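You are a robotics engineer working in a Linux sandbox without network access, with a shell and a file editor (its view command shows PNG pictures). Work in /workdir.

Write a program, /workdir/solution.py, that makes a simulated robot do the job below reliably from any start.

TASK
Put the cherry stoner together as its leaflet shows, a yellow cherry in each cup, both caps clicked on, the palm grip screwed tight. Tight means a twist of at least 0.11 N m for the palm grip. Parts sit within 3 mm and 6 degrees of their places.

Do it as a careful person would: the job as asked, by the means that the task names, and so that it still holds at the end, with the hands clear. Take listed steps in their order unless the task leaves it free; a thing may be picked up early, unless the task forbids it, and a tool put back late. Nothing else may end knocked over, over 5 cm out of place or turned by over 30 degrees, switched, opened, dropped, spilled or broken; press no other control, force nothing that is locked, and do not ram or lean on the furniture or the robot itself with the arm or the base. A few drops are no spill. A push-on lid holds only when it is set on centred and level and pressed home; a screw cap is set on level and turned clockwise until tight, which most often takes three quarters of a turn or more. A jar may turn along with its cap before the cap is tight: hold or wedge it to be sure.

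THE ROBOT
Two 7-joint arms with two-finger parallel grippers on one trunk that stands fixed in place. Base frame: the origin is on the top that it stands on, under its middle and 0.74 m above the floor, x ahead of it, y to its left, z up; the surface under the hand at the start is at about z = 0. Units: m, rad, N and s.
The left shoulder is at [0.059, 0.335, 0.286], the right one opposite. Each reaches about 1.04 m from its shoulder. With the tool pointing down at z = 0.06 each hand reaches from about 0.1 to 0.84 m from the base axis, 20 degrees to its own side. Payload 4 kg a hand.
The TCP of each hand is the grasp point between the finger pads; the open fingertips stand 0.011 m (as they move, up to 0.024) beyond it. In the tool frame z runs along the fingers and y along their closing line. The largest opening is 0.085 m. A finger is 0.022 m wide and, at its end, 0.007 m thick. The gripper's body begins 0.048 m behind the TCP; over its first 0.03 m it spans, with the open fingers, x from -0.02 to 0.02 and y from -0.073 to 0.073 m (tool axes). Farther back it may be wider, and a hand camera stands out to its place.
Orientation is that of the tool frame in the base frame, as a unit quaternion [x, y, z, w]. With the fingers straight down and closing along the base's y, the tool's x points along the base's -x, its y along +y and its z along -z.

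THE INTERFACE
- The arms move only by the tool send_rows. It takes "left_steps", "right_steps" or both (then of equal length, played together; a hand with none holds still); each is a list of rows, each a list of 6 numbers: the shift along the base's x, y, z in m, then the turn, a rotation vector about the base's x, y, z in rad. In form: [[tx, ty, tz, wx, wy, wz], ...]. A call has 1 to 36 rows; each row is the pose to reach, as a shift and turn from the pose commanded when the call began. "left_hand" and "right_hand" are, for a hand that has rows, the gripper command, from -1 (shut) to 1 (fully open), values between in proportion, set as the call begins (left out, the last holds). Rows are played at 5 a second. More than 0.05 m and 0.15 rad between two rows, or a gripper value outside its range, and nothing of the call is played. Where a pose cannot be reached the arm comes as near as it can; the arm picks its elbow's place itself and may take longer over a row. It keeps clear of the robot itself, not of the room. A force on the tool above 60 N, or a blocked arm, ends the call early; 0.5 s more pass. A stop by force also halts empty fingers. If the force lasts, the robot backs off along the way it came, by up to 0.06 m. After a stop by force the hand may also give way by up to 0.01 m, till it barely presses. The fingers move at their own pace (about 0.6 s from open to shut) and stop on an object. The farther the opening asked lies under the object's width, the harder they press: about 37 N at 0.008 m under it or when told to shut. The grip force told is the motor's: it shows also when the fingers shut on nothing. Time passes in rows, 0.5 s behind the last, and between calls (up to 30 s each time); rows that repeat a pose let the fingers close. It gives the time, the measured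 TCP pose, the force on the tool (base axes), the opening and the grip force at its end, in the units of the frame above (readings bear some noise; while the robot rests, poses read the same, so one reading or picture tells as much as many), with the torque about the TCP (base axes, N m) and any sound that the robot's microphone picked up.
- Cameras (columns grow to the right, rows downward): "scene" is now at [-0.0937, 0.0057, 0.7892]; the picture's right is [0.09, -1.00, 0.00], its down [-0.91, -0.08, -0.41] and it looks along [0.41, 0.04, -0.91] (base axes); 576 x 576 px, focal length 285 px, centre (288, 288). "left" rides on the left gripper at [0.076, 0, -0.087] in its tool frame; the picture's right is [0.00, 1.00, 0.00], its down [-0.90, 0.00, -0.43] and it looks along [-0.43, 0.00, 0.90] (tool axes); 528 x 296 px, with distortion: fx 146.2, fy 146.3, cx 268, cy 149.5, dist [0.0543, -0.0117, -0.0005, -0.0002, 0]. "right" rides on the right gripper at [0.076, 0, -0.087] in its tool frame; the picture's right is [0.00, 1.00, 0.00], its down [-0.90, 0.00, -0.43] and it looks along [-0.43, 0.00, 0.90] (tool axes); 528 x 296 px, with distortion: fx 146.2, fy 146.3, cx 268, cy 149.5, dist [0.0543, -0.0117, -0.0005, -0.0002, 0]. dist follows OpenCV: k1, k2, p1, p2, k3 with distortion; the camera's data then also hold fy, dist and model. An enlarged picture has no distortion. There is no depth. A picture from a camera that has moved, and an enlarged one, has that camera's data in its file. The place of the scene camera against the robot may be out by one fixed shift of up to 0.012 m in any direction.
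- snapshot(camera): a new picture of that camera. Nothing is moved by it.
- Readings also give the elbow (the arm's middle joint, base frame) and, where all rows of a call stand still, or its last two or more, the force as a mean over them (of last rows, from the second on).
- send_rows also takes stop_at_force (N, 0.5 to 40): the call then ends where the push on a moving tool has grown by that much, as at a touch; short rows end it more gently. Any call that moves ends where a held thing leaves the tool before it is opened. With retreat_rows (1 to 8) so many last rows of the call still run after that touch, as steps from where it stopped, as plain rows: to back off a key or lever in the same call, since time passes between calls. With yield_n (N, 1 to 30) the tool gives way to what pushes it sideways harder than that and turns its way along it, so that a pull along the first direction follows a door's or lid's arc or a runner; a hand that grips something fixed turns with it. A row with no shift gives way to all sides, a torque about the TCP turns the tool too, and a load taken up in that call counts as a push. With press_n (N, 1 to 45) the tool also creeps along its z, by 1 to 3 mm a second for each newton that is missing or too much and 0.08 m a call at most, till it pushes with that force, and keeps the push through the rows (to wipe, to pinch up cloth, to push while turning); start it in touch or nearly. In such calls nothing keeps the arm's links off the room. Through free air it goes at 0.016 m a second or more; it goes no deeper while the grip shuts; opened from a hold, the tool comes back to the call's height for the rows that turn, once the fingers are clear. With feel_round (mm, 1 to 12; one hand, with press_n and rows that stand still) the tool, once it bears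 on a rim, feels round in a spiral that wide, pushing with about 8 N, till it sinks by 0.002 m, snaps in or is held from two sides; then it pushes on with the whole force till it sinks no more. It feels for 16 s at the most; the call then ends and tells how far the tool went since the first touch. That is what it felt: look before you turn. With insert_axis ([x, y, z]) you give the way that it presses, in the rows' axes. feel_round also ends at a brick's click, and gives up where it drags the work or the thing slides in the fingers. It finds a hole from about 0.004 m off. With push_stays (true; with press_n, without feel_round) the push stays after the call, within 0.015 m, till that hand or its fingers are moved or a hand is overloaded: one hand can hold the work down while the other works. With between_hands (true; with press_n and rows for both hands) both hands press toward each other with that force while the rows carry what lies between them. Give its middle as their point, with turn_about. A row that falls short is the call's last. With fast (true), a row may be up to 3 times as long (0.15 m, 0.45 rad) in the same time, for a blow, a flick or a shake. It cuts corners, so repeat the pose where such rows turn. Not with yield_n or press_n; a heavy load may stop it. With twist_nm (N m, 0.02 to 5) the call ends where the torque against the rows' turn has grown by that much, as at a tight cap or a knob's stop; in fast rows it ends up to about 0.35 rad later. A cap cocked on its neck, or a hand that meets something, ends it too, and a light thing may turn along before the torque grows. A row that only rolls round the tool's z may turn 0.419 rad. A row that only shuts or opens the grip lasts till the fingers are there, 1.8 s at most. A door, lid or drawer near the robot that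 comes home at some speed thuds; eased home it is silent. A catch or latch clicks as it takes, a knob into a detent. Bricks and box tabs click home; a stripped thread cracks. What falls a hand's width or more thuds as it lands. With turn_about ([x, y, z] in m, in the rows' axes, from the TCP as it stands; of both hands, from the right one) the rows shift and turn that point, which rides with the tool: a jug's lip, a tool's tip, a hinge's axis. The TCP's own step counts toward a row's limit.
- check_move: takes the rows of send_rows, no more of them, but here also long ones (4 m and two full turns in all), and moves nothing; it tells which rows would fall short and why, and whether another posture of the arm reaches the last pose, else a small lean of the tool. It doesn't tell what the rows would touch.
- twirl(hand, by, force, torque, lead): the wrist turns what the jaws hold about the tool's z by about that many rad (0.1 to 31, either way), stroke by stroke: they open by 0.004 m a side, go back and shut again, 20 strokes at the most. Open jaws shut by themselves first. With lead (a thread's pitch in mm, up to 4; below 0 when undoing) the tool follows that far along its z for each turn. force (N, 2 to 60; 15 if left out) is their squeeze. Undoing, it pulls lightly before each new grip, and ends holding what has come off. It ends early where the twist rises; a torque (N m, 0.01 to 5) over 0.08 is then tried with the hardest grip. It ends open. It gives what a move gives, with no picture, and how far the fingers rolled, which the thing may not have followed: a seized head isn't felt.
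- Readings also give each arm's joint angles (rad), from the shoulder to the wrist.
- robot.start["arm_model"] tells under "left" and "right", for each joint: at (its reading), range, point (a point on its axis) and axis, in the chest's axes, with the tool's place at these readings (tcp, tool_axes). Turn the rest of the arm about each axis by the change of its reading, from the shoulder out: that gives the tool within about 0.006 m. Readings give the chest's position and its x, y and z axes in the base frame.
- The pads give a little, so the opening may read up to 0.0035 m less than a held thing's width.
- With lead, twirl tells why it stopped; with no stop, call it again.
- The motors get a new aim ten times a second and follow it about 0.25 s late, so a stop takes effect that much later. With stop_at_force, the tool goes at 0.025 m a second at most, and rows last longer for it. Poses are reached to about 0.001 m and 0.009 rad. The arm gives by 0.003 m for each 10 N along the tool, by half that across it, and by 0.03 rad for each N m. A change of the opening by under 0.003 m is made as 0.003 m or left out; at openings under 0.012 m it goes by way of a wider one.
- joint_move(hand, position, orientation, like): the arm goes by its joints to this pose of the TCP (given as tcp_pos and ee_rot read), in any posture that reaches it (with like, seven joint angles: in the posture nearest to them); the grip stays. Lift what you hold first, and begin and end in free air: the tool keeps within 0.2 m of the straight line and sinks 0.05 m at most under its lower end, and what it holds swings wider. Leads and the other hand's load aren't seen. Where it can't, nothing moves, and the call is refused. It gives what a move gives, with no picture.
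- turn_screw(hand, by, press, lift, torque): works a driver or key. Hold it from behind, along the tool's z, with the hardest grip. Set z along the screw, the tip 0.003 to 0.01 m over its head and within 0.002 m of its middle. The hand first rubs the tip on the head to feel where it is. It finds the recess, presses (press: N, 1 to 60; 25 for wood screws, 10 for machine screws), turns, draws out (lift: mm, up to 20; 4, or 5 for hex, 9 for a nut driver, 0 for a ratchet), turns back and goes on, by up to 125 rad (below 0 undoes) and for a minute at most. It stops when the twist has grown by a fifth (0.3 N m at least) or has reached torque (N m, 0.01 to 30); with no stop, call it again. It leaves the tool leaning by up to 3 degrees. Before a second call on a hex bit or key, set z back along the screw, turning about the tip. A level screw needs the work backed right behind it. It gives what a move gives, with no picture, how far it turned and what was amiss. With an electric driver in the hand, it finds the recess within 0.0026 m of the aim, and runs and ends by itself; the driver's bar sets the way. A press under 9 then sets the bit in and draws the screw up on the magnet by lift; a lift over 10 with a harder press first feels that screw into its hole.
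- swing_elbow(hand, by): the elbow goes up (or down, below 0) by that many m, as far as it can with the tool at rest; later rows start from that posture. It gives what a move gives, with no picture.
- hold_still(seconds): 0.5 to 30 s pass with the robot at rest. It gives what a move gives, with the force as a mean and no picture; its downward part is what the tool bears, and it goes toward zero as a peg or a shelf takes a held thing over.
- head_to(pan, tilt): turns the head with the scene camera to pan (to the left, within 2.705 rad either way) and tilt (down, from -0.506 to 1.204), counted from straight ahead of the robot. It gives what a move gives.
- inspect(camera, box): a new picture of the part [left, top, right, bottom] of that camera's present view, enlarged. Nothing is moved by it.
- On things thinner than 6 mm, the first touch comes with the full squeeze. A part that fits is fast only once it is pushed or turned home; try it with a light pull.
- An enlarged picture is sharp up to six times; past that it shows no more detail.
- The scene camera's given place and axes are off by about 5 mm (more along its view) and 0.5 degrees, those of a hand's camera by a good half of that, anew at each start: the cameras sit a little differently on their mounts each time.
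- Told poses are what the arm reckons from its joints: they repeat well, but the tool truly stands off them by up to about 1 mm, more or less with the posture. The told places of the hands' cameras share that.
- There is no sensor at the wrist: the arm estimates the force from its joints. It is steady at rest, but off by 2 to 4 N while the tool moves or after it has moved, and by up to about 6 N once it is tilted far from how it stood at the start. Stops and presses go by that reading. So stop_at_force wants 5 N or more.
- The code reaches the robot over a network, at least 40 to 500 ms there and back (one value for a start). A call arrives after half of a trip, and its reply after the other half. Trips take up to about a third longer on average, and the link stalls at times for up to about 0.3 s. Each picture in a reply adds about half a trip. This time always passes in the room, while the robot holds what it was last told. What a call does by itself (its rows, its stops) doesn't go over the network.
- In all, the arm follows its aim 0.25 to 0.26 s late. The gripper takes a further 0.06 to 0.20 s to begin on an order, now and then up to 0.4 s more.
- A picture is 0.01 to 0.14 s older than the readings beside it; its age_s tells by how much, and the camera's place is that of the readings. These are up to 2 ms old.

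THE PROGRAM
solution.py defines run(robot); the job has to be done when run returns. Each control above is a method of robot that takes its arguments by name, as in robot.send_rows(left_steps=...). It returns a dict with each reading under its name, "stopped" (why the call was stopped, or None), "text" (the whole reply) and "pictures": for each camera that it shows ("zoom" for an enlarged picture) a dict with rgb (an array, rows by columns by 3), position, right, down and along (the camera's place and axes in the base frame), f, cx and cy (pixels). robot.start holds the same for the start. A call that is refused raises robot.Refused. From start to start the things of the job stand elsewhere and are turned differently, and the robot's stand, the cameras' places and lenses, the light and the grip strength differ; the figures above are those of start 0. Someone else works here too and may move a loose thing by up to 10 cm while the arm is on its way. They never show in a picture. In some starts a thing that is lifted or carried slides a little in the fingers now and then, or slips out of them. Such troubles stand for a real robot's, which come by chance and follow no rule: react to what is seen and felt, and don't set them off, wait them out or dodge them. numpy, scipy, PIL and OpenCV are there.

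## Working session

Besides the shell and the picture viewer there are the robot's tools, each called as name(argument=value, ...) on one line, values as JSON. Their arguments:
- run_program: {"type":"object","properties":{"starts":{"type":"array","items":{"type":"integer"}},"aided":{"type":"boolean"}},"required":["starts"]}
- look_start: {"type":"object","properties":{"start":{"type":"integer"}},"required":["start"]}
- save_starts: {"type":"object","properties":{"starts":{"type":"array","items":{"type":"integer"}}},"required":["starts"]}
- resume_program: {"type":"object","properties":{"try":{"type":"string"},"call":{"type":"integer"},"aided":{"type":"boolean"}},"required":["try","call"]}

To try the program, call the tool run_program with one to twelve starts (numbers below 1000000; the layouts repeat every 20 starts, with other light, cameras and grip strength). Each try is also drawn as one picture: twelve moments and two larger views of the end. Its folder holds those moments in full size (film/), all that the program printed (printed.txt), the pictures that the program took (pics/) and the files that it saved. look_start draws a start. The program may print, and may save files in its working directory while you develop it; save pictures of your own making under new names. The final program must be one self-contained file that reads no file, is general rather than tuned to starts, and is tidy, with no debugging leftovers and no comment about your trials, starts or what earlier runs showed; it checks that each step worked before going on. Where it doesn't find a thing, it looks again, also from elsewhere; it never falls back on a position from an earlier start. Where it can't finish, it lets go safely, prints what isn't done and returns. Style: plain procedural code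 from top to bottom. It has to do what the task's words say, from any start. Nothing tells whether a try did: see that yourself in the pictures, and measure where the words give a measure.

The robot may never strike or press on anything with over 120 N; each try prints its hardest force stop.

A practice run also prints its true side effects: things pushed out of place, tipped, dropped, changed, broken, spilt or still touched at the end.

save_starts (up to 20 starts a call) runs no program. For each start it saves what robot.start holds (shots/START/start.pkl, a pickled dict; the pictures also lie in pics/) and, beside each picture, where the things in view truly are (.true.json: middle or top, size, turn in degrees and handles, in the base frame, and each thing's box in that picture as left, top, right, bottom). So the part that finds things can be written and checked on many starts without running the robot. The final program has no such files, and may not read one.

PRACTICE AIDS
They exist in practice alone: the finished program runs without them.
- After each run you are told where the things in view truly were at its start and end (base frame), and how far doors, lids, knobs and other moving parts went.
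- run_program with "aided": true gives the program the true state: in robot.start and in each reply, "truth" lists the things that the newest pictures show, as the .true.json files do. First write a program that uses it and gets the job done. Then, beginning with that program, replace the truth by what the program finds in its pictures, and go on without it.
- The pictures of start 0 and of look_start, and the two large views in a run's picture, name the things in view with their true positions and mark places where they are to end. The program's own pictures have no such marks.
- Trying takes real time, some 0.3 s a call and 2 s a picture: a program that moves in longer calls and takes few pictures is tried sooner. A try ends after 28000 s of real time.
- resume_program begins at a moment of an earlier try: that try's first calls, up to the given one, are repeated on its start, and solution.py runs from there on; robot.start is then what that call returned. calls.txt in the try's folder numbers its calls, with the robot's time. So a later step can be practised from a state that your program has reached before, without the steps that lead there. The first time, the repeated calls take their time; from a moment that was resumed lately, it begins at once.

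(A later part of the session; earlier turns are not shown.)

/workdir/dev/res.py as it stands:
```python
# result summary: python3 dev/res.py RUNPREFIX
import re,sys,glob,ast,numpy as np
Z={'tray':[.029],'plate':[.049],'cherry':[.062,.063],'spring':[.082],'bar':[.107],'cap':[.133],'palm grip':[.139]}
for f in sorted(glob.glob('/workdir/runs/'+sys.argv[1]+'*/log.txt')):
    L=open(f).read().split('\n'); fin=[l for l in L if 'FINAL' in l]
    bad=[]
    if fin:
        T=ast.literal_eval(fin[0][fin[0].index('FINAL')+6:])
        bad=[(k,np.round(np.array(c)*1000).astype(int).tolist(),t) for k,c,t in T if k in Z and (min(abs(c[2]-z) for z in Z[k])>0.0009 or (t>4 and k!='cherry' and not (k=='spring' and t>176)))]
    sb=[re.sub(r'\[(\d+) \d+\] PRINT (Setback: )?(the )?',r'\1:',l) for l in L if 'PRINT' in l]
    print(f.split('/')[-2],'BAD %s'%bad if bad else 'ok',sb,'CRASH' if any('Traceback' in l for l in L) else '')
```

run_program(starts=[116,122,123,125,126,127,128,129,130,131,132,133], aided=true)

```text
start 116: the program ran to its end; ended at 756 s after 401 calls; force stops 0; side effects: none; picture: runs/037_start116/film.png
truly, at the start (base frame, m): stone tray middle [0.462, 0.257, 0.012], turned -86.0 degrees; cup plate middle [0.224, -0.081, 0.005], turned -113.0 degrees; yellow cherry middle [0.141, 0.201, 0.012], turned -83.0 degrees; yellow cherry middle [0.311, 0.354, 0.012], turned 102.0 degrees; yellow cherry middle [0.505, 0.125, 0.012], turned -161.0 degrees; yellow cherry middle [0.225, 0.129, 0.012], turned -92.0 degrees; yellow cherry middle [0.218, 0.226, 0.012], turned 160.0 degrees; yellow cherry middle [0.552, 0.242, 0.012], turned 43.0 degrees; return spring middle [0.489, -0.325, 0.028], turned 169.0 degrees; return spring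 middle [0.386, -0.238, 0.028], turned -170.0 degrees; punch bar middle [0.165, -0.047, 0.017], turned 90.0 degrees; post cap middle [0.308, -0.25, 0.01], turned -99.0 degrees; post cap middle [0.432, -0.356, 0.01], turned -81.0 degrees; palm grip middle [0.177, -0.343, 0.017], turned -16.0 degrees; spring holder middle [0.428, -0.27, 0.016], turned -90.0 degrees; cherry holder middle [0.318, 0.24, 0.007], turned -90.0 degrees
truly, at the end (base frame, m): stone tray middle [0.357, -0.021, 0.029], turned -90.0 degrees; cup plate middle [0.357, -0.021, 0.049], turned -90.0 degrees; yellow cherry middle [0.357, -0.005, 0.063], turned 127.0 degrees; yellow cherry middle [0.357, 0.059, 0.063], turned -11.0 degrees; yellow cherry middle [0.357, -0.069, 0.063], turned -86.0 degrees; yellow cherry middle [0.357, -0.037, 0.063], turned 164.0 degrees; yellow cherry middle [0.357, 0.027, 0.063], turned 55.0 degrees; yellow cherry middle [0.357, -0.101, 0.063], turned -133.0 degrees; return spring middle [0.358, -0.136, 0.082], turned -102.0 degrees; return spring middle [0.358, 0.096, 0.082], turned 12.0 degrees; punch bar middle [0.358, -0.02, 0.107], turned 90.0 degrees; post cap middle [0.358, 0.096, 0.133], turned 75.0 degrees; post cap middle [0.358, -0.136, 0.133], turned -143.0 degrees; palm grip middle [0.358, -0.02, 0.139], turned -43.0 degrees; blue chive pot middle [0.438, -0.535, 0.057], turned -90.0 degrees; orange basil pot middle [0.388, -0.445, 0.046], turned -90.0 degrees

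start 122: the program ran to its end; ended at 838 s after 356 calls; force stops 0; side effects: none; picture: runs/037_start122/film.png
truly, at the start (base frame, m): stone tray middle [0.462, 0.222, 0.012], turned -93.0 degrees; cup plate middle [0.277, -0.003, 0.005], turned -90.0 degrees; yellow cherry middle [0.122, 0.093, 0.012], turned -136.0 degrees; yellow cherry middle [0.394, 0.353, 0.012], turned -117.0 degrees; yellow cherry middle [0.137, 0.268, 0.012], turned 23.0 degrees; yellow cherry middle [0.404, 0.306, 0.012], turned -92.0 degrees; yellow cherry middle [0.398, 0.263, 0.012], turned -104.0 degrees; yellow cherry middle [0.159, -0.095, 0.012], turned -54.0 degrees; return spring middle [0.243, -0.21, 0.028], turned -106.0 degrees; return spring middle [0.333, -0.359, 0.028], turned -39.0 degrees; punch bar middle [0.453, -0.066, 0.037], turned -90.0 degrees; post cap middle [0.13, -0.17, 0.01], turned 103.0 degrees; post cap middle [0.505, 0.033, 0.01], turned -129.0 degrees; palm grip middle [0.322, -0.207, 0.017], turned 84.0 degrees; punch bar holder middle [0.453, -0.066, 0.023], turned -90.0 degrees; stoner base middle [0.358, -0.02, 0.068], turned -90.0 degrees
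truly, at the end (base frame, m): stone tray middle [0.358, -0.021, 0.029], turned -90.0 degrees; cup plate middle [0.357, -0.019, 0.049], turned -90.0 degrees; yellow cherry middle [0.357, -0.003, 0.063], turned 119.0 degrees; yellow cherry middle [0.358, -0.099, 0.063], turned -102.0 degrees; yellow cherry middle [0.357, 0.061, 0.063], turned 160.0 degrees; yellow cherry middle [0.358, -0.067, 0.063], turned -29.0 degrees; yellow cherry middle [0.357, -0.035, 0.063], turned 0.0 degrees; yellow cherry middle [0.357, 0.029, 0.063], turned 49.0 degrees; return spring middle [0.357, -0.135, 0.082], turned -152.0 degrees; return spring middle [0.358, 0.096, 0.082], turned -38.0 degrees; punch bar middle [0.358, -0.02, 0.107], turned -90.0 degrees; post cap middle [0.358, 0.096, 0.133], turned -30.0 degrees; post cap middle [0.358, -0.136, 0.133], turned 51.0 degrees; palm grip middle [0.358, -0.02, 0.139], turned -124.0 degrees; blue chive pot middle [0.438, -0.535, 0.057], turned -90.0 degrees; orange basil pot middle [0.388, -0.445, 0.046], turned -90.0 degrees

start 123: the program ran to its end; ended at 707 s after 368 calls; force stops 0; side effects: none; picture: runs/037_start123/film.png
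truly, at the start (base frame, m): stone tray middle [0.478, 0.284, 0.012], turned 111.0 degrees; cup plate middle [0.253, -0.02, 0.005], turned -90.0 degrees; yellow cherry middle [0.222, 0.325, 0.012], turned 141.0 degrees; yellow cherry middle [0.301, -0.006, 0.012], turned 91.0 degrees; yellow cherry middle [0.17, 0.024, 0.012], turned -164.0 degrees; yellow cherry middle [0.17, 0.114, 0.012], turned -120.0 degrees; yellow cherry middle [0.067, 0.064, 0.012], turned 3.0 degrees; yellow cherry middle [0.264, 0.081, 0.022], turned 68.0 degrees; return spring middle [0.213, -0.004, 0.028], turned 80.0 degrees; return spring middle [0.372, -0.275, 0.028], turned 10.0 degrees; punch bar middle [0.507, -0.05, 0.037], turned -92.0 degrees; post cap middle [0.505, -0.271, 0.01], turned -160.0 degrees; post cap middle [0.216, -0.227, 0.01], turned 54.0 degrees; palm grip middle [0.11, -0.207, 0.017], turned -68.0 degrees; spring holder middle [0.428, -0.27, 0.016], turned -90.0 degrees; punch bar holder middle [0.507, -0.05, 0.023], turned -92.0 degrees
truly, at the end (base frame, m): stone tray middle [0.358, -0.021, 0.029], turned 90.0 degrees; cup plate middle [0.357, -0.02, 0.049], turned -90.0 degrees; yellow cherry middle [0.357, 0.028, 0.063], turned -160.0 degrees; yellow cherry middle [0.357, 0.06, 0.063], turned 177.0 degrees; yellow cherry middle [0.357, -0.068, 0.063], turned -88.0 degrees; yellow cherry middle [0.357, -0.004, 0.063], turned 92.0 degrees; yellow cherry middle [0.357, -0.036, 0.063], turned 44.0 degrees; yellow cherry middle [0.357, -0.1, 0.063], turned 144.0 degrees; return spring middle [0.357, -0.136, 0.082], turned -144.0 degrees; return spring middle [0.358, 0.096, 0.082], turned 10.0 degrees; punch bar middle [0.358, -0.02, 0.107], turned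 -90.0 degrees; post cap middle [0.358, -0.136, 0.133], turned -70.0 degrees; post cap middle [0.358, 0.096, 0.133], turned -125.0 degrees; palm grip middle [0.358, -0.02, 0.139], turned -110.0 degrees; blue chive pot middle [0.438, -0.535, 0.057], turned -90.0 degrees; yellow thyme pot middle [0.298, -0.53, 0.044], turned -90.0 degrees

start 125: the program ran to its end; ended at 744 s after 376 calls; force stops 0; side effects: none; picture: runs/037_start125/film.png
truly, at the start (base frame, m): stone tray middle [0.496, 0.321, 0.012], turned 3.0 degrees; cup plate middle [0.261, -0.017, 0.005], turned -92.0 degrees; yellow cherry middle [0.398, 0.251, 0.012], turned 95.0 degrees; yellow cherry middle [0.2, -0.004, 0.012], turned -74.0 degrees; yellow cherry middle [0.188, 0.059, 0.012], turned 18.0 degrees; yellow cherry middle [0.259, -0.065, 0.019], turned -73.0 degrees; yellow cherry middle [0.191, -0.098, 0.012], turned 60.0 degrees; yellow cherry middle [0.214, 0.159, 0.012], turned -13.0 degrees; return spring middle [0.161, -0.189, 0.028], turned 155.0 degrees; return spring middle [0.165, -0.276, 0.028], turned 138.0 degrees; punch bar middle [0.448, 0.058, 0.037], turned -93.0 degrees; post cap middle [0.512, -0.379, 0.01], turned 101.0 degrees; post cap middle [0.287, -0.342, 0.01], turned 50.0 degrees; palm grip middle [0.313, -0.254, 0.017], turned -118.0 degrees; cherry stoner leaflet middle [0.6, -0.008, 0.133], turned -90.0 degrees; punch bar holder middle [0.448, 0.058, 0.023], turned -93.0 degrees
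truly, at the end (base frame, m): stone tray middle [0.357, -0.021, 0.029], turned -90.0 degrees; cup plate middle [0.358, -0.02, 0.049], turned -90.0 degrees; yellow cherry middle [0.358, -0.068, 0.063], turned 18.0 degrees; yellow cherry middle [0.358, -0.036, 0.063], turned 78.0 degrees; yellow cherry middle [0.358, -0.004, 0.063], turned -90.0 degrees; yellow cherry middle [0.358, -0.1, 0.063], turned -115.0 degrees; yellow cherry middle [0.358, 0.028, 0.063], turned 167.0 degrees; yellow cherry middle [0.358, 0.06, 0.063], turned -116.0 degrees; return spring middle [0.357, -0.136, 0.082], turned -24.0 degrees; return spring middle [0.357, 0.096, 0.082], turned 94.0 degrees; punch bar middle [0.357, -0.021, 0.107], turned -90.0 degrees; post cap middle [0.358, -0.136, 0.133], turned -167.0 degrees; post cap middle [0.358, 0.096, 0.133], turned 155.0 degrees; palm grip middle [0.357, -0.021, 0.139], turned 63.0 degrees; blue chive pot middle [0.438, -0.535, 0.057], turned -90.0 degrees; orange basil pot middle [0.388, -0.445, 0.046], turned -90.0 degrees

start 126: the program ran to its end; ended at 736 s after 374 calls; force stops 0; side effects: none; picture: runs/037_start126/film.png
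truly, at the start (base frame, m): stone tray middle [0.435, 0.452, 0.012], turned -104.0 degrees; cup plate middle [0.171, 0.287, 0.005], turned -85.0 degrees; yellow cherry middle [0.126, 0.551, 0.012], turned 46.0 degrees; yellow cherry middle [0.15, 0.405, 0.022], turned 69.0 degrees; yellow cherry middle [0.118, 0.482, 0.012], turned -52.0 degrees; yellow cherry middle [0.253, 0.138, 0.012], turned -111.0 degrees; yellow cherry middle [0.505, 0.312, 0.012], turned -7.0 degrees; yellow cherry middle [0.187, 0.523, 0.012], turned 148.0 degrees; return spring middle [0.497, -0.075, 0.028], turned -104.0 degrees; return spring middle [0.4, 0.023, 0.028], turned 92.0 degrees; punch bar middle [0.478, 0.133, 0.037], turned -83.0 degrees; post cap middle [0.32, -0.05, 0.01], turned 58.0 degrees; post cap middle [0.09, 0.118, 0.01], turned 85.0 degrees; palm grip middle [0.147, 0.071, 0.017], turned -68.0 degrees; spring holder middle [0.428, -0.07, 0.016], turned -90.0 degrees; punch bar holder middle [0.478, 0.133, 0.023], turned -83.0 degrees
truly, at the end (base frame, m): stone tray middle [0.357, 0.18, 0.029], turned -90.0 degrees; cup plate middle [0.357, 0.18, 0.049], turned -90.0 degrees; yellow cherry middle [0.357, 0.196, 0.063], turned -109.0 degrees; yellow cherry middle [0.357, 0.132, 0.063], turned -37.0 degrees; yellow cherry middle [0.357, 0.26, 0.063], turned -40.0 degrees; yellow cherry middle [0.357, 0.164, 0.063], turned 145.0 degrees; yellow cherry middle [0.357, 0.1, 0.063], turned 50.0 degrees; yellow cherry middle [0.357, 0.228, 0.063], turned 14.0 degrees; return spring middle [0.357, 0.064, 0.082], turned -29.0 degrees; return spring middle [0.357, 0.296, 0.082], turned -88.0 degrees; punch bar middle [0.358, 0.18, 0.107], turned -90.0 degrees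; post cap middle [0.358, 0.064, 0.133], turned 104.0 degrees; post cap middle [0.358, 0.296, 0.133], turned 25.0 degrees; palm grip middle [0.358, 0.18, 0.139], turned -51.0 degrees; planter tank middle [0.433, -0.56, 0.034], turned -90.0 degrees; herb planter leaflet middle [0.647, -0.56, 0.133], turned -90.0 degrees

start 127: the program ran to its end; ended at 719 s after 349 calls; force stops 0; side effects: none; picture: runs/037_start127/film.png
truly, at the start (base frame, m): stone tray middle [0.479, 0.259, 0.012], turned 90.0 degrees; cup plate middle [0.253, -0.02, 0.005], turned -90.0 degrees; yellow cherry middle [0.413, 0.204, 0.012], turned -179.0 degrees; yellow cherry middle [0.286, 0.055, 0.012], turned 4.0 degrees; yellow cherry middle [0.193, -0.054, 0.012], turned 171.0 degrees; yellow cherry middle [0.143, 0.09, 0.012], turned 125.0 degrees; yellow cherry middle [0.29, 0.35, 0.012], turned 160.0 degrees; yellow cherry middle [0.177, -0.009, 0.012], turned -131.0 degrees; return spring middle [0.174, -0.275, 0.028], turned -155.0 degrees; return spring middle [0.214, -0.336, 0.028], turned 169.0 degrees; punch bar middle [0.497, 0.011, 0.037], turned -94.0 degrees; post cap middle [0.501, -0.208, 0.01], turned 125.0 degrees; post cap middle [0.281, -0.264, 0.01], turned -104.0 degrees; palm grip middle [0.216, -0.197, 0.017], turned -33.0 degrees; cherry holder middle [0.318, 0.24, 0.007], turned -90.0 degrees; cherry stoner leaflet middle [0.647, -0.02, 0.133], turned -90.0 degrees
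truly, at the end (base frame, m): stone tray middle [0.358, -0.02, 0.029], turned 90.0 degrees; cup plate middle [0.358, -0.021, 0.049], turned -90.0 degrees; yellow cherry middle [0.358, -0.101, 0.063], turned -74.0 degrees; yellow cherry middle [0.358, -0.069, 0.063], turned 109.0 degrees; yellow cherry middle [0.358, -0.005, 0.063], turned -38.0 degrees; yellow cherry middle [0.358, 0.027, 0.063], turned 21.0 degrees; yellow cherry middle [0.358, 0.059, 0.063], turned 145.0 degrees; yellow cherry middle [0.358, -0.037, 0.063], turned -159.0 degrees; return spring middle [0.358, -0.136, 0.082], turned 160.0 degrees; return spring middle [0.358, 0.096, 0.082], turned -86.0 degrees; punch bar middle [0.358, -0.02, 0.107], turned -90.0 degrees; post cap middle [0.358, -0.136, 0.133], turned 168.0 degrees; post cap middle [0.358, 0.096, 0.133], turned 76.0 degrees; palm grip middle [0.358, -0.02, 0.139], turned 149.0 degrees; blue chive pot middle [0.438, -0.535, 0.057], turned -90.0 degrees; orange basil pot middle [0.388, -0.445, 0.046], turned -90.0 degrees

start 128: the program ran to its end; ended at 786 s after 389 calls; force stops 0; side effects: none; picture: runs/037_start128/film.png
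truly, at the start (base frame, m): stone tray middle [0.434, 0.245, 0.012], turned -85.0 degrees; cup plate middle [0.253, -0.02, 0.005], turned -90.0 degrees; yellow cherry middle [0.062, 0.229, 0.012], turned -166.0 degrees; yellow cherry middle [0.17, 0.007, 0.012], turned -88.0 degrees; yellow cherry middle [0.179, 0.113, 0.012], turned -171.0 degrees; yellow cherry middle [0.208, 0.24, 0.012], turned 110.0 degrees; yellow cherry middle [0.263, 0.369, 0.012], turned 100.0 degrees; yellow cherry middle [0.262, 0.065, 0.022], turned 118.0 degrees; return spring middle [0.29, -0.013, 0.028], turned -16.0 degrees; return spring middle [0.217, -0.09, 0.028], turned -85.0 degrees; punch bar middle [0.448, -0.019, 0.037], turned -88.0 degrees; post cap middle [0.314, -0.244, 0.01], turned 35.0 degrees; post cap middle [0.248, -0.255, 0.01], turned 14.0 degrees; palm grip middle [0.256, -0.368, 0.017], turned -164.0 degrees; cherry holder middle [0.318, 0.24, 0.007], turned -90.0 degrees; stoner base middle [0.358, -0.02, 0.068], turned -90.0 degrees
truly, at the end (base frame, m): stone tray middle [0.358, -0.02, 0.029], turned -90.0 degrees; cup plate middle [0.358, -0.02, 0.049], turned -90.0 degrees; yellow cherry middle [0.357, 0.06, 0.063], turned -40.0 degrees; yellow cherry middle [0.358, -0.068, 0.063], turned -28.0 degrees; yellow cherry middle [0.358, -0.036, 0.063], turned 38.0 degrees; yellow cherry middle [0.358, -0.004, 0.063], turned -9.0 degrees; yellow cherry middle [0.358, 0.028, 0.063], turned 12.0 degrees; yellow cherry middle [0.358, -0.1, 0.063], turned -136.0 degrees; return spring middle [0.357, -0.136, 0.082], turned 134.0 degrees; return spring middle [0.358, 0.096, 0.082], turned -101.0 degrees; punch bar middle [0.358, -0.019, 0.107], turned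 -90.0 degrees; post cap middle [0.358, -0.136, 0.133], turned -145.0 degrees; post cap middle [0.358, 0.096, 0.133], turned -165.0 degrees; palm grip middle [0.358, -0.019, 0.139], turned -118.0 degrees; blue chive pot middle [0.438, -0.535, 0.057], turned -90.0 degrees; yellow thyme pot middle [0.298, -0.53, 0.044], turned -90.0 degrees

start 129: the program ran to its end; ended at 867 s after 406 calls; force stops 0; side effects: none; picture: runs/037_start129/film.png
truly, at the start (base frame, m): stone tray middle [0.488, 0.385, 0.012], turned -133.0 degrees; cup plate middle [0.17, -0.001, 0.005], turned 91.0 degrees; yellow cherry middle [0.277, 0.434, 0.012], turned 173.0 degrees; yellow cherry middle [0.049, 0.233, 0.012], turned 55.0 degrees; yellow cherry middle [0.332, 0.479, 0.012], turned -149.0 degrees; yellow cherry middle [0.147, 0.338, 0.012], turned -75.0 degrees; yellow cherry middle [0.251, 0.214, 0.012], turned -87.0 degrees; yellow cherry middle [0.168, 0.281, 0.012], turned 12.0 degrees; return spring middle [0.477, -0.149, 0.028], turned 171.0 degrees; return spring middle [0.43, -0.052, 0.028], turned 170.0 degrees; punch bar middle [0.456, 0.138, 0.037], turned -87.0 degrees; post cap middle [0.275, -0.111, 0.01], turned 85.0 degrees; post cap middle [0.257, -0.292, 0.01], turned 13.0 degrees; palm grip middle [0.157, -0.224, 0.017], turned 110.0 degrees; cherry holder middle [0.318, 0.34, 0.007], turned -90.0 degrees; punch bar holder middle [0.456, 0.138, 0.023], turned -87.0 degrees
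truly, at the end (base frame, m): stone tray middle [0.358, 0.079, 0.029], turned -90.0 degrees; cup plate middle [0.358, 0.08, 0.049], turned 89.0 degrees; yellow cherry middle [0.358, 0.096, 0.063], turned 5.0 degrees; yellow cherry middle [0.358, 0.128, 0.063], turned -176.0 degrees; yellow cherry middle [0.357, 0.032, 0.063], turned 135.0 degrees; yellow cherry middle [0.358, 0.16, 0.063], turned 12.0 degrees; yellow cherry middle [0.357, 0.0, 0.063], turned 32.0 degrees; yellow cherry middle [0.357, 0.064, 0.063], turned 134.0 degrees; return spring middle [0.357, -0.036, 0.082], turned -10.0 degrees; return spring middle [0.357, 0.196, 0.082], turned -126.0 degrees; punch bar middle [0.357, 0.08, 0.107], turned -90.0 degrees; post cap middle [0.357, -0.036, 0.133], turned -66.0 degrees; post cap middle [0.358, 0.196, 0.133], turned -33.0 degrees; palm grip middle [0.357, 0.08, 0.139], turned 80.0 degrees; planter tank middle [0.433, -0.66, 0.034], turned -90.0 degrees; herb planter leaflet middle [0.647, -0.66, 0.133], turned -90.0 degrees
Setback: there is no clear way for the hand.

start 130: the program ran to its end; ended at 785 s after 376 calls; force stops 0; side effects: none; picture: runs/037_start130/film.png
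truly, at the start (base frame, m): stone tray middle [0.442, 0.516, 0.012], turned -93.0 degrees; cup plate middle [0.262, 0.124, 0.005], turned -88.0 degrees; yellow cherry middle [0.31, 0.569, 0.012], turned -149.0 degrees; yellow cherry middle [0.144, 0.218, 0.012], turned 138.0 degrees; yellow cherry middle [0.504, 0.392, 0.012], turned 56.0 degrees; yellow cherry middle [0.253, 0.141, 0.022], turned 52.0 degrees; return spring middle [0.281, -0.161, 0.028], turned -31.0 degrees; return spring middle [0.18, 0.011, 0.028], turned 55.0 degrees; punch bar middle [0.485, 0.141, 0.037], turned -101.0 degrees; post cap middle [0.515, -0.054, 0.01], turned 56.0 degrees; post cap middle [0.549, -0.111, 0.01], turned 127.0 degrees; palm grip middle [0.258, -0.103, 0.017], turned 39.0 degrees; cherry holder middle [0.318, 0.44, 0.007], turned -90.0 degrees; spring holder middle [0.428, -0.07, 0.016], turned -90.0 degrees; punch bar holder middle [0.485, 0.141, 0.023], turned -101.0 degrees; stoner base middle [0.358, 0.18, 0.068], turned -90.0 degrees
truly, at the end (base frame, m): stone tray middle [0.357, 0.181, 0.029], turned -90.0 degrees; cup plate middle [0.357, 0.18, 0.049], turned -90.0 degrees; yellow cherry middle [0.357, 0.26, 0.063], turned 27.0 degrees; yellow cherry middle [0.357, 0.164, 0.063], turned -131.0 degrees; yellow cherry middle [0.357, 0.196, 0.063], turned -114.0 degrees; yellow cherry middle [0.357, 0.1, 0.063], turned 116.0 degrees; yellow cherry middle [0.357, 0.132, 0.063], turned -7.0 degrees; yellow cherry middle [0.357, 0.228, 0.063], turned -147.0 degrees; return spring middle [0.358, 0.296, 0.082], turned -91.0 degrees; return spring middle [0.358, 0.063, 0.082], turned 11.0 degrees; punch bar middle [0.357, 0.179, 0.107], turned -90.0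 degrees; post cap middle [0.358, 0.296, 0.133], turned -3.0 degrees; post cap middle [0.358, 0.064, 0.133], turned -158.0 degrees; palm grip middle [0.357, 0.179, 0.139], turned -140.0 degrees; planter tank middle [0.433, -0.56, 0.034], turned -90.0 degrees; herb planter leaflet middle [0.647, -0.56, 0.133], turned -90.0 degrees

start 131: the program ran to its end; ended at 916 s after 498 calls; force stops 0; side effects: none; picture: runs/037_start131/film.png
truly, at the start (base frame, m): stone tray middle [0.613, 0.3, 0.012], turned -156.0 degrees; cup plate middle [0.269, -0.069, 0.005], turned -86.0 degrees; yellow cherry middle [0.278, 0.12, 0.012], turned 158.0 degrees; yellow cherry middle [0.122, 0.111, 0.012], turned -10.0 degrees; yellow cherry middle [0.239, 0.237, 0.012], turned -62.0 degrees; yellow cherry middle [0.148, 0.284, 0.012], turned 74.0 degrees; yellow cherry middle [0.445, 0.245, 0.012], turned -143.0 degrees; yellow cherry middle [0.143, 0.048, 0.012], turned 86.0 degrees; return spring middle [0.202, -0.069, 0.028], turned 48.0 degrees; return spring middle [0.256, -0.144, 0.038], turned -72.0 degrees; punch bar middle [0.485, -0.013, 0.037], turned -92.0 degrees; post cap middle [0.277, -0.242, 0.01], turned 159.0 degrees; post cap middle [0.156, -0.279, 0.01], turned -118.0 degrees; palm grip middle [0.282, -0.296, 0.017], turned -157.0 degrees; stoner base middle [0.358, -0.02, 0.068], turned -90.0 degrees; cherry holder middle [0.318, 0.24, 0.007], turned -90.0 degrees
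truly, at the end (base frame, m): stone tray middle [0.357, -0.02, 0.029], turned 90.0 degrees; cup plate middle [0.358, -0.02, 0.049], turned -90.0 degrees; yellow cherry middle [0.358, -0.004, 0.063], turned -82.0 degrees; yellow cherry middle [0.358, -0.036, 0.063], turned -144.0 degrees; yellow cherry middle [0.358, 0.028, 0.063], turned -167.0 degrees; yellow cherry middle [0.357, 0.06, 0.063], turned -154.0 degrees; yellow cherry middle [0.358, -0.1, 0.063], turned -51.0 degrees; yellow cherry middle [0.358, -0.068, 0.063], turned 150.0 degrees; return spring middle [0.358, 0.095, 0.082], turned 43.0 degrees; return spring middle [0.358, -0.137, 0.082], turned -74.0 degrees; punch bar middle [0.357, -0.021, 0.107], turned -90.0 degrees; post cap middle [0.358, -0.136, 0.133], turned -126.0 degrees; post cap middle [0.358, 0.096, 0.133], turned -162.0 degrees; palm grip middle [0.357, -0.021, 0.139], turned 56.0 degrees; blue chive pot middle [0.438, -0.535, 0.057], turned -90.0 degrees; yellow thyme pot middle [0.298, -0.53, 0.044], turned -90.0 degrees
Setback: the plate has slipped.
Setback: the plate has slipped.

start 132: the program ran to its end; ended at 792 s after 378 calls; force stops 0; side effects: none; picture: runs/037_start132/film.png
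truly, at the start (base frame, m): stone tray middle [0.455, 0.28, 0.012], turned -87.0 degrees; cup plate middle [0.271, -0.026, 0.005], turned -87.0 degrees; yellow cherry middle [0.196, 0.262, 0.012], turned 92.0 degrees; yellow cherry middle [0.193, 0.02, 0.012], turned -143.0 degrees; yellow cherry middle [0.531, 0.271, 0.012], turned 82.0 degrees; yellow cherry middle [0.264, -0.045, 0.022], turned -94.0 degrees; yellow cherry middle [0.385, 0.353, 0.012], turned -73.0 degrees; yellow cherry middle [0.215, 0.211, 0.012], turned -81.0 degrees; return spring middle [0.249, -0.184, 0.028], turned -12.0 degrees; return spring middle [0.326, -0.354, 0.028], turned 98.0 degrees; punch bar middle [0.467, -0.007, 0.037], turned -85.0 degrees; post cap middle [0.257, -0.281, 0.01], turned 22.0 degrees; post cap middle [0.404, -0.182, 0.01], turned 24.0 degrees; palm grip middle [0.126, -0.077, 0.017], turned 135.0 degrees; spring holder middle [0.428, -0.27, 0.016], turned -90.0 degrees; cherry stoner leaflet middle [0.647, -0.02, 0.133], turned -90.0 degrees
truly, at the end (base frame, m): stone tray middle [0.357, -0.02, 0.029], turned -90.0 degrees; cup plate middle [0.357, -0.02, 0.049], turned -90.0 degrees; yellow cherry middle [0.358, 0.06, 0.063], turned -43.0 degrees; yellow cherry middle [0.357, -0.036, 0.063], turned 69.0 degrees; yellow cherry middle [0.357, -0.1, 0.063], turned 141.0 degrees; yellow cherry middle [0.357, -0.068, 0.063], turned -4.0 degrees; yellow cherry middle [0.357, -0.004, 0.063], turned -179.0 degrees; yellow cherry middle [0.358, 0.028, 0.063], turned 24.0 degrees; return spring middle [0.358, -0.137, 0.082], turned 167.0 degrees; return spring middle [0.357, 0.096, 0.082], turned 96.0 degrees; punch bar middle [0.358, -0.02, 0.107],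 turned -90.0 degrees; post cap middle [0.358, 0.096, 0.133], turned -158.0 degrees; post cap middle [0.358, -0.136, 0.133], turned 104.0 degrees; palm grip middle [0.358, -0.02, 0.139], turned -42.0 degrees; blue chive pot middle [0.438, -0.535, 0.057], turned -90.0 degrees; orange basil pot middle [0.388, -0.445, 0.046], turned -90.0 degrees

start 133: the program ran to its end; ended at 652 s after 356 calls; force stops 0; side effects: none; picture: runs/037_start133/film.png
truly, at the start (base frame, m): stone tray middle [0.398, 0.317, 0.012], turned -89.0 degrees; cup plate middle [0.197, 0.043, 0.005], turned -89.0 degrees; yellow cherry middle [0.082, 0.077, 0.012], turned -154.0 degrees; yellow cherry middle [0.442, 0.169, 0.012], turned -69.0 degrees; yellow cherry middle [0.12, 0.223, 0.012], turned 38.0 degrees; yellow cherry middle [0.332, 0.316, 0.012], turned -73.0 degrees; yellow cherry middle [0.474, 0.285, 0.012], turned -171.0 degrees; yellow cherry middle [0.135, 0.104, 0.012], turned -98.0 degrees; return spring middle [0.276, -0.238, 0.028], turned -151.0 degrees; return spring middle [0.184, -0.117, 0.028], turned 76.0 degrees; punch bar middle [0.401, 0.003, 0.037], turned -90.0 degrees; post cap middle [0.348, 0.196, 0.01], turned 180.0 degrees; post cap middle [0.232, -0.313, 0.01], turned 148.0 degrees; palm grip middle [0.098, -0.204, 0.017], turned 155.0 degrees; cherry stoner leaflet middle [0.578, -0.006, 0.133], turned -89.0 degrees; punch bar holder middle [0.401, 0.003, 0.023], turned -90.0 degrees
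truly, at the end (base frame, m): stone tray middle [0.308, 0.03, 0.029], turned -90.0 degrees; cup plate middle [0.308, 0.031, 0.049], turned -90.0 degrees; yellow cherry middle [0.308, 0.015, 0.063], turned -108.0 degrees; yellow cherry middle [0.308, -0.017, 0.063], turned 4.0 degrees; yellow cherry middle [0.308, 0.079, 0.063], turned -143.0 degrees; yellow cherry middle [0.308, 0.111, 0.063], turned -164.0 degrees; yellow cherry middle [0.307, -0.049, 0.063], turned -82.0 degrees; yellow cherry middle [0.308, 0.047, 0.063], turned 140.0 degrees; return spring middle [0.308, 0.146, 0.082], turned 164.0 degrees; return spring middle [0.308, -0.087, 0.082], turned 62.0 degrees; punch bar middle [0.308, 0.03, 0.107], turned -90.0 degrees; post cap middle [0.308, 0.146, 0.133], turned 119.0 degrees; post cap middle [0.308, -0.086, 0.133], turned -107.0 degrees; palm grip middle [0.308, 0.03, 0.139], turned 113.0 degrees; blue chive pot middle [0.388, -0.485, 0.057], turned -90.0 degrees; herb planter leaflet middle [0.597, -0.71, 0.133], turned -90.0 degrees
```

```bash
cd /workdir && python3 dev/res.py 037 && grep -l "hardest press" runs/037*/log.txt; grep -n "no clear way" -B8 runs/037_start129/log.txt | cut -c1-220
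```

```text
037_start116 ok [] 
037_start122 ok [] 
037_start123 ok [] 
037_start125 ok [] 
037_start126 ok [] 
037_start127 ok [] 
037_start128 ok [] 
037_start129 ok ['181:there is no clear way for the hand.'] 
037_start130 ok [] 
037_start131 ok ['104:plate has slipped.', '167:plate has slipped.'] 
037_start132 ok [] 
037_start133 ok [] 
146-[175 335]   feel to [358.2, 97.5, 83.8]
147-[176 338]    rows left 13 stop=6.0 -> [357.8, 97.4, 83.6] gap 22.2 F [-0.4, 0.4, 1.7]  
148-[177 339]    rows left 1 hand=-0.22 -> [357.9, 97.4, 83.8] gap 33.1 F [-0.4, 0.3, 1.7]  
149-[178 343]    rows left 2 stop=8.0 -> [358.4, 97.6, 154.1] gap 33.1 F [0.5, -0.1, -2.3]  
150-[180 343]   in_place True cherry match 0.81 moved [0.6, 0.5, -0.1] turned [-0.0, 0.0, -0.0] (2 pics to #103)
151-[180 343] WORK cherry [48.0, 0.0, 51.0]
152-[180 343]  plan cherry right cost 1.51 (0, -24, 0) gap 42.0 from [51.1, 233.1, 0.0] to [358.1, 127.8, 80.5]
153-[181 350]    rows left 17 hand=1.0 -> [445.0, 599.9, 329.9] gap 85.0 F [1.0, 0.1, -1.2]  
154:[181 350] PRINT Setback: there is no clear way for the hand.
```

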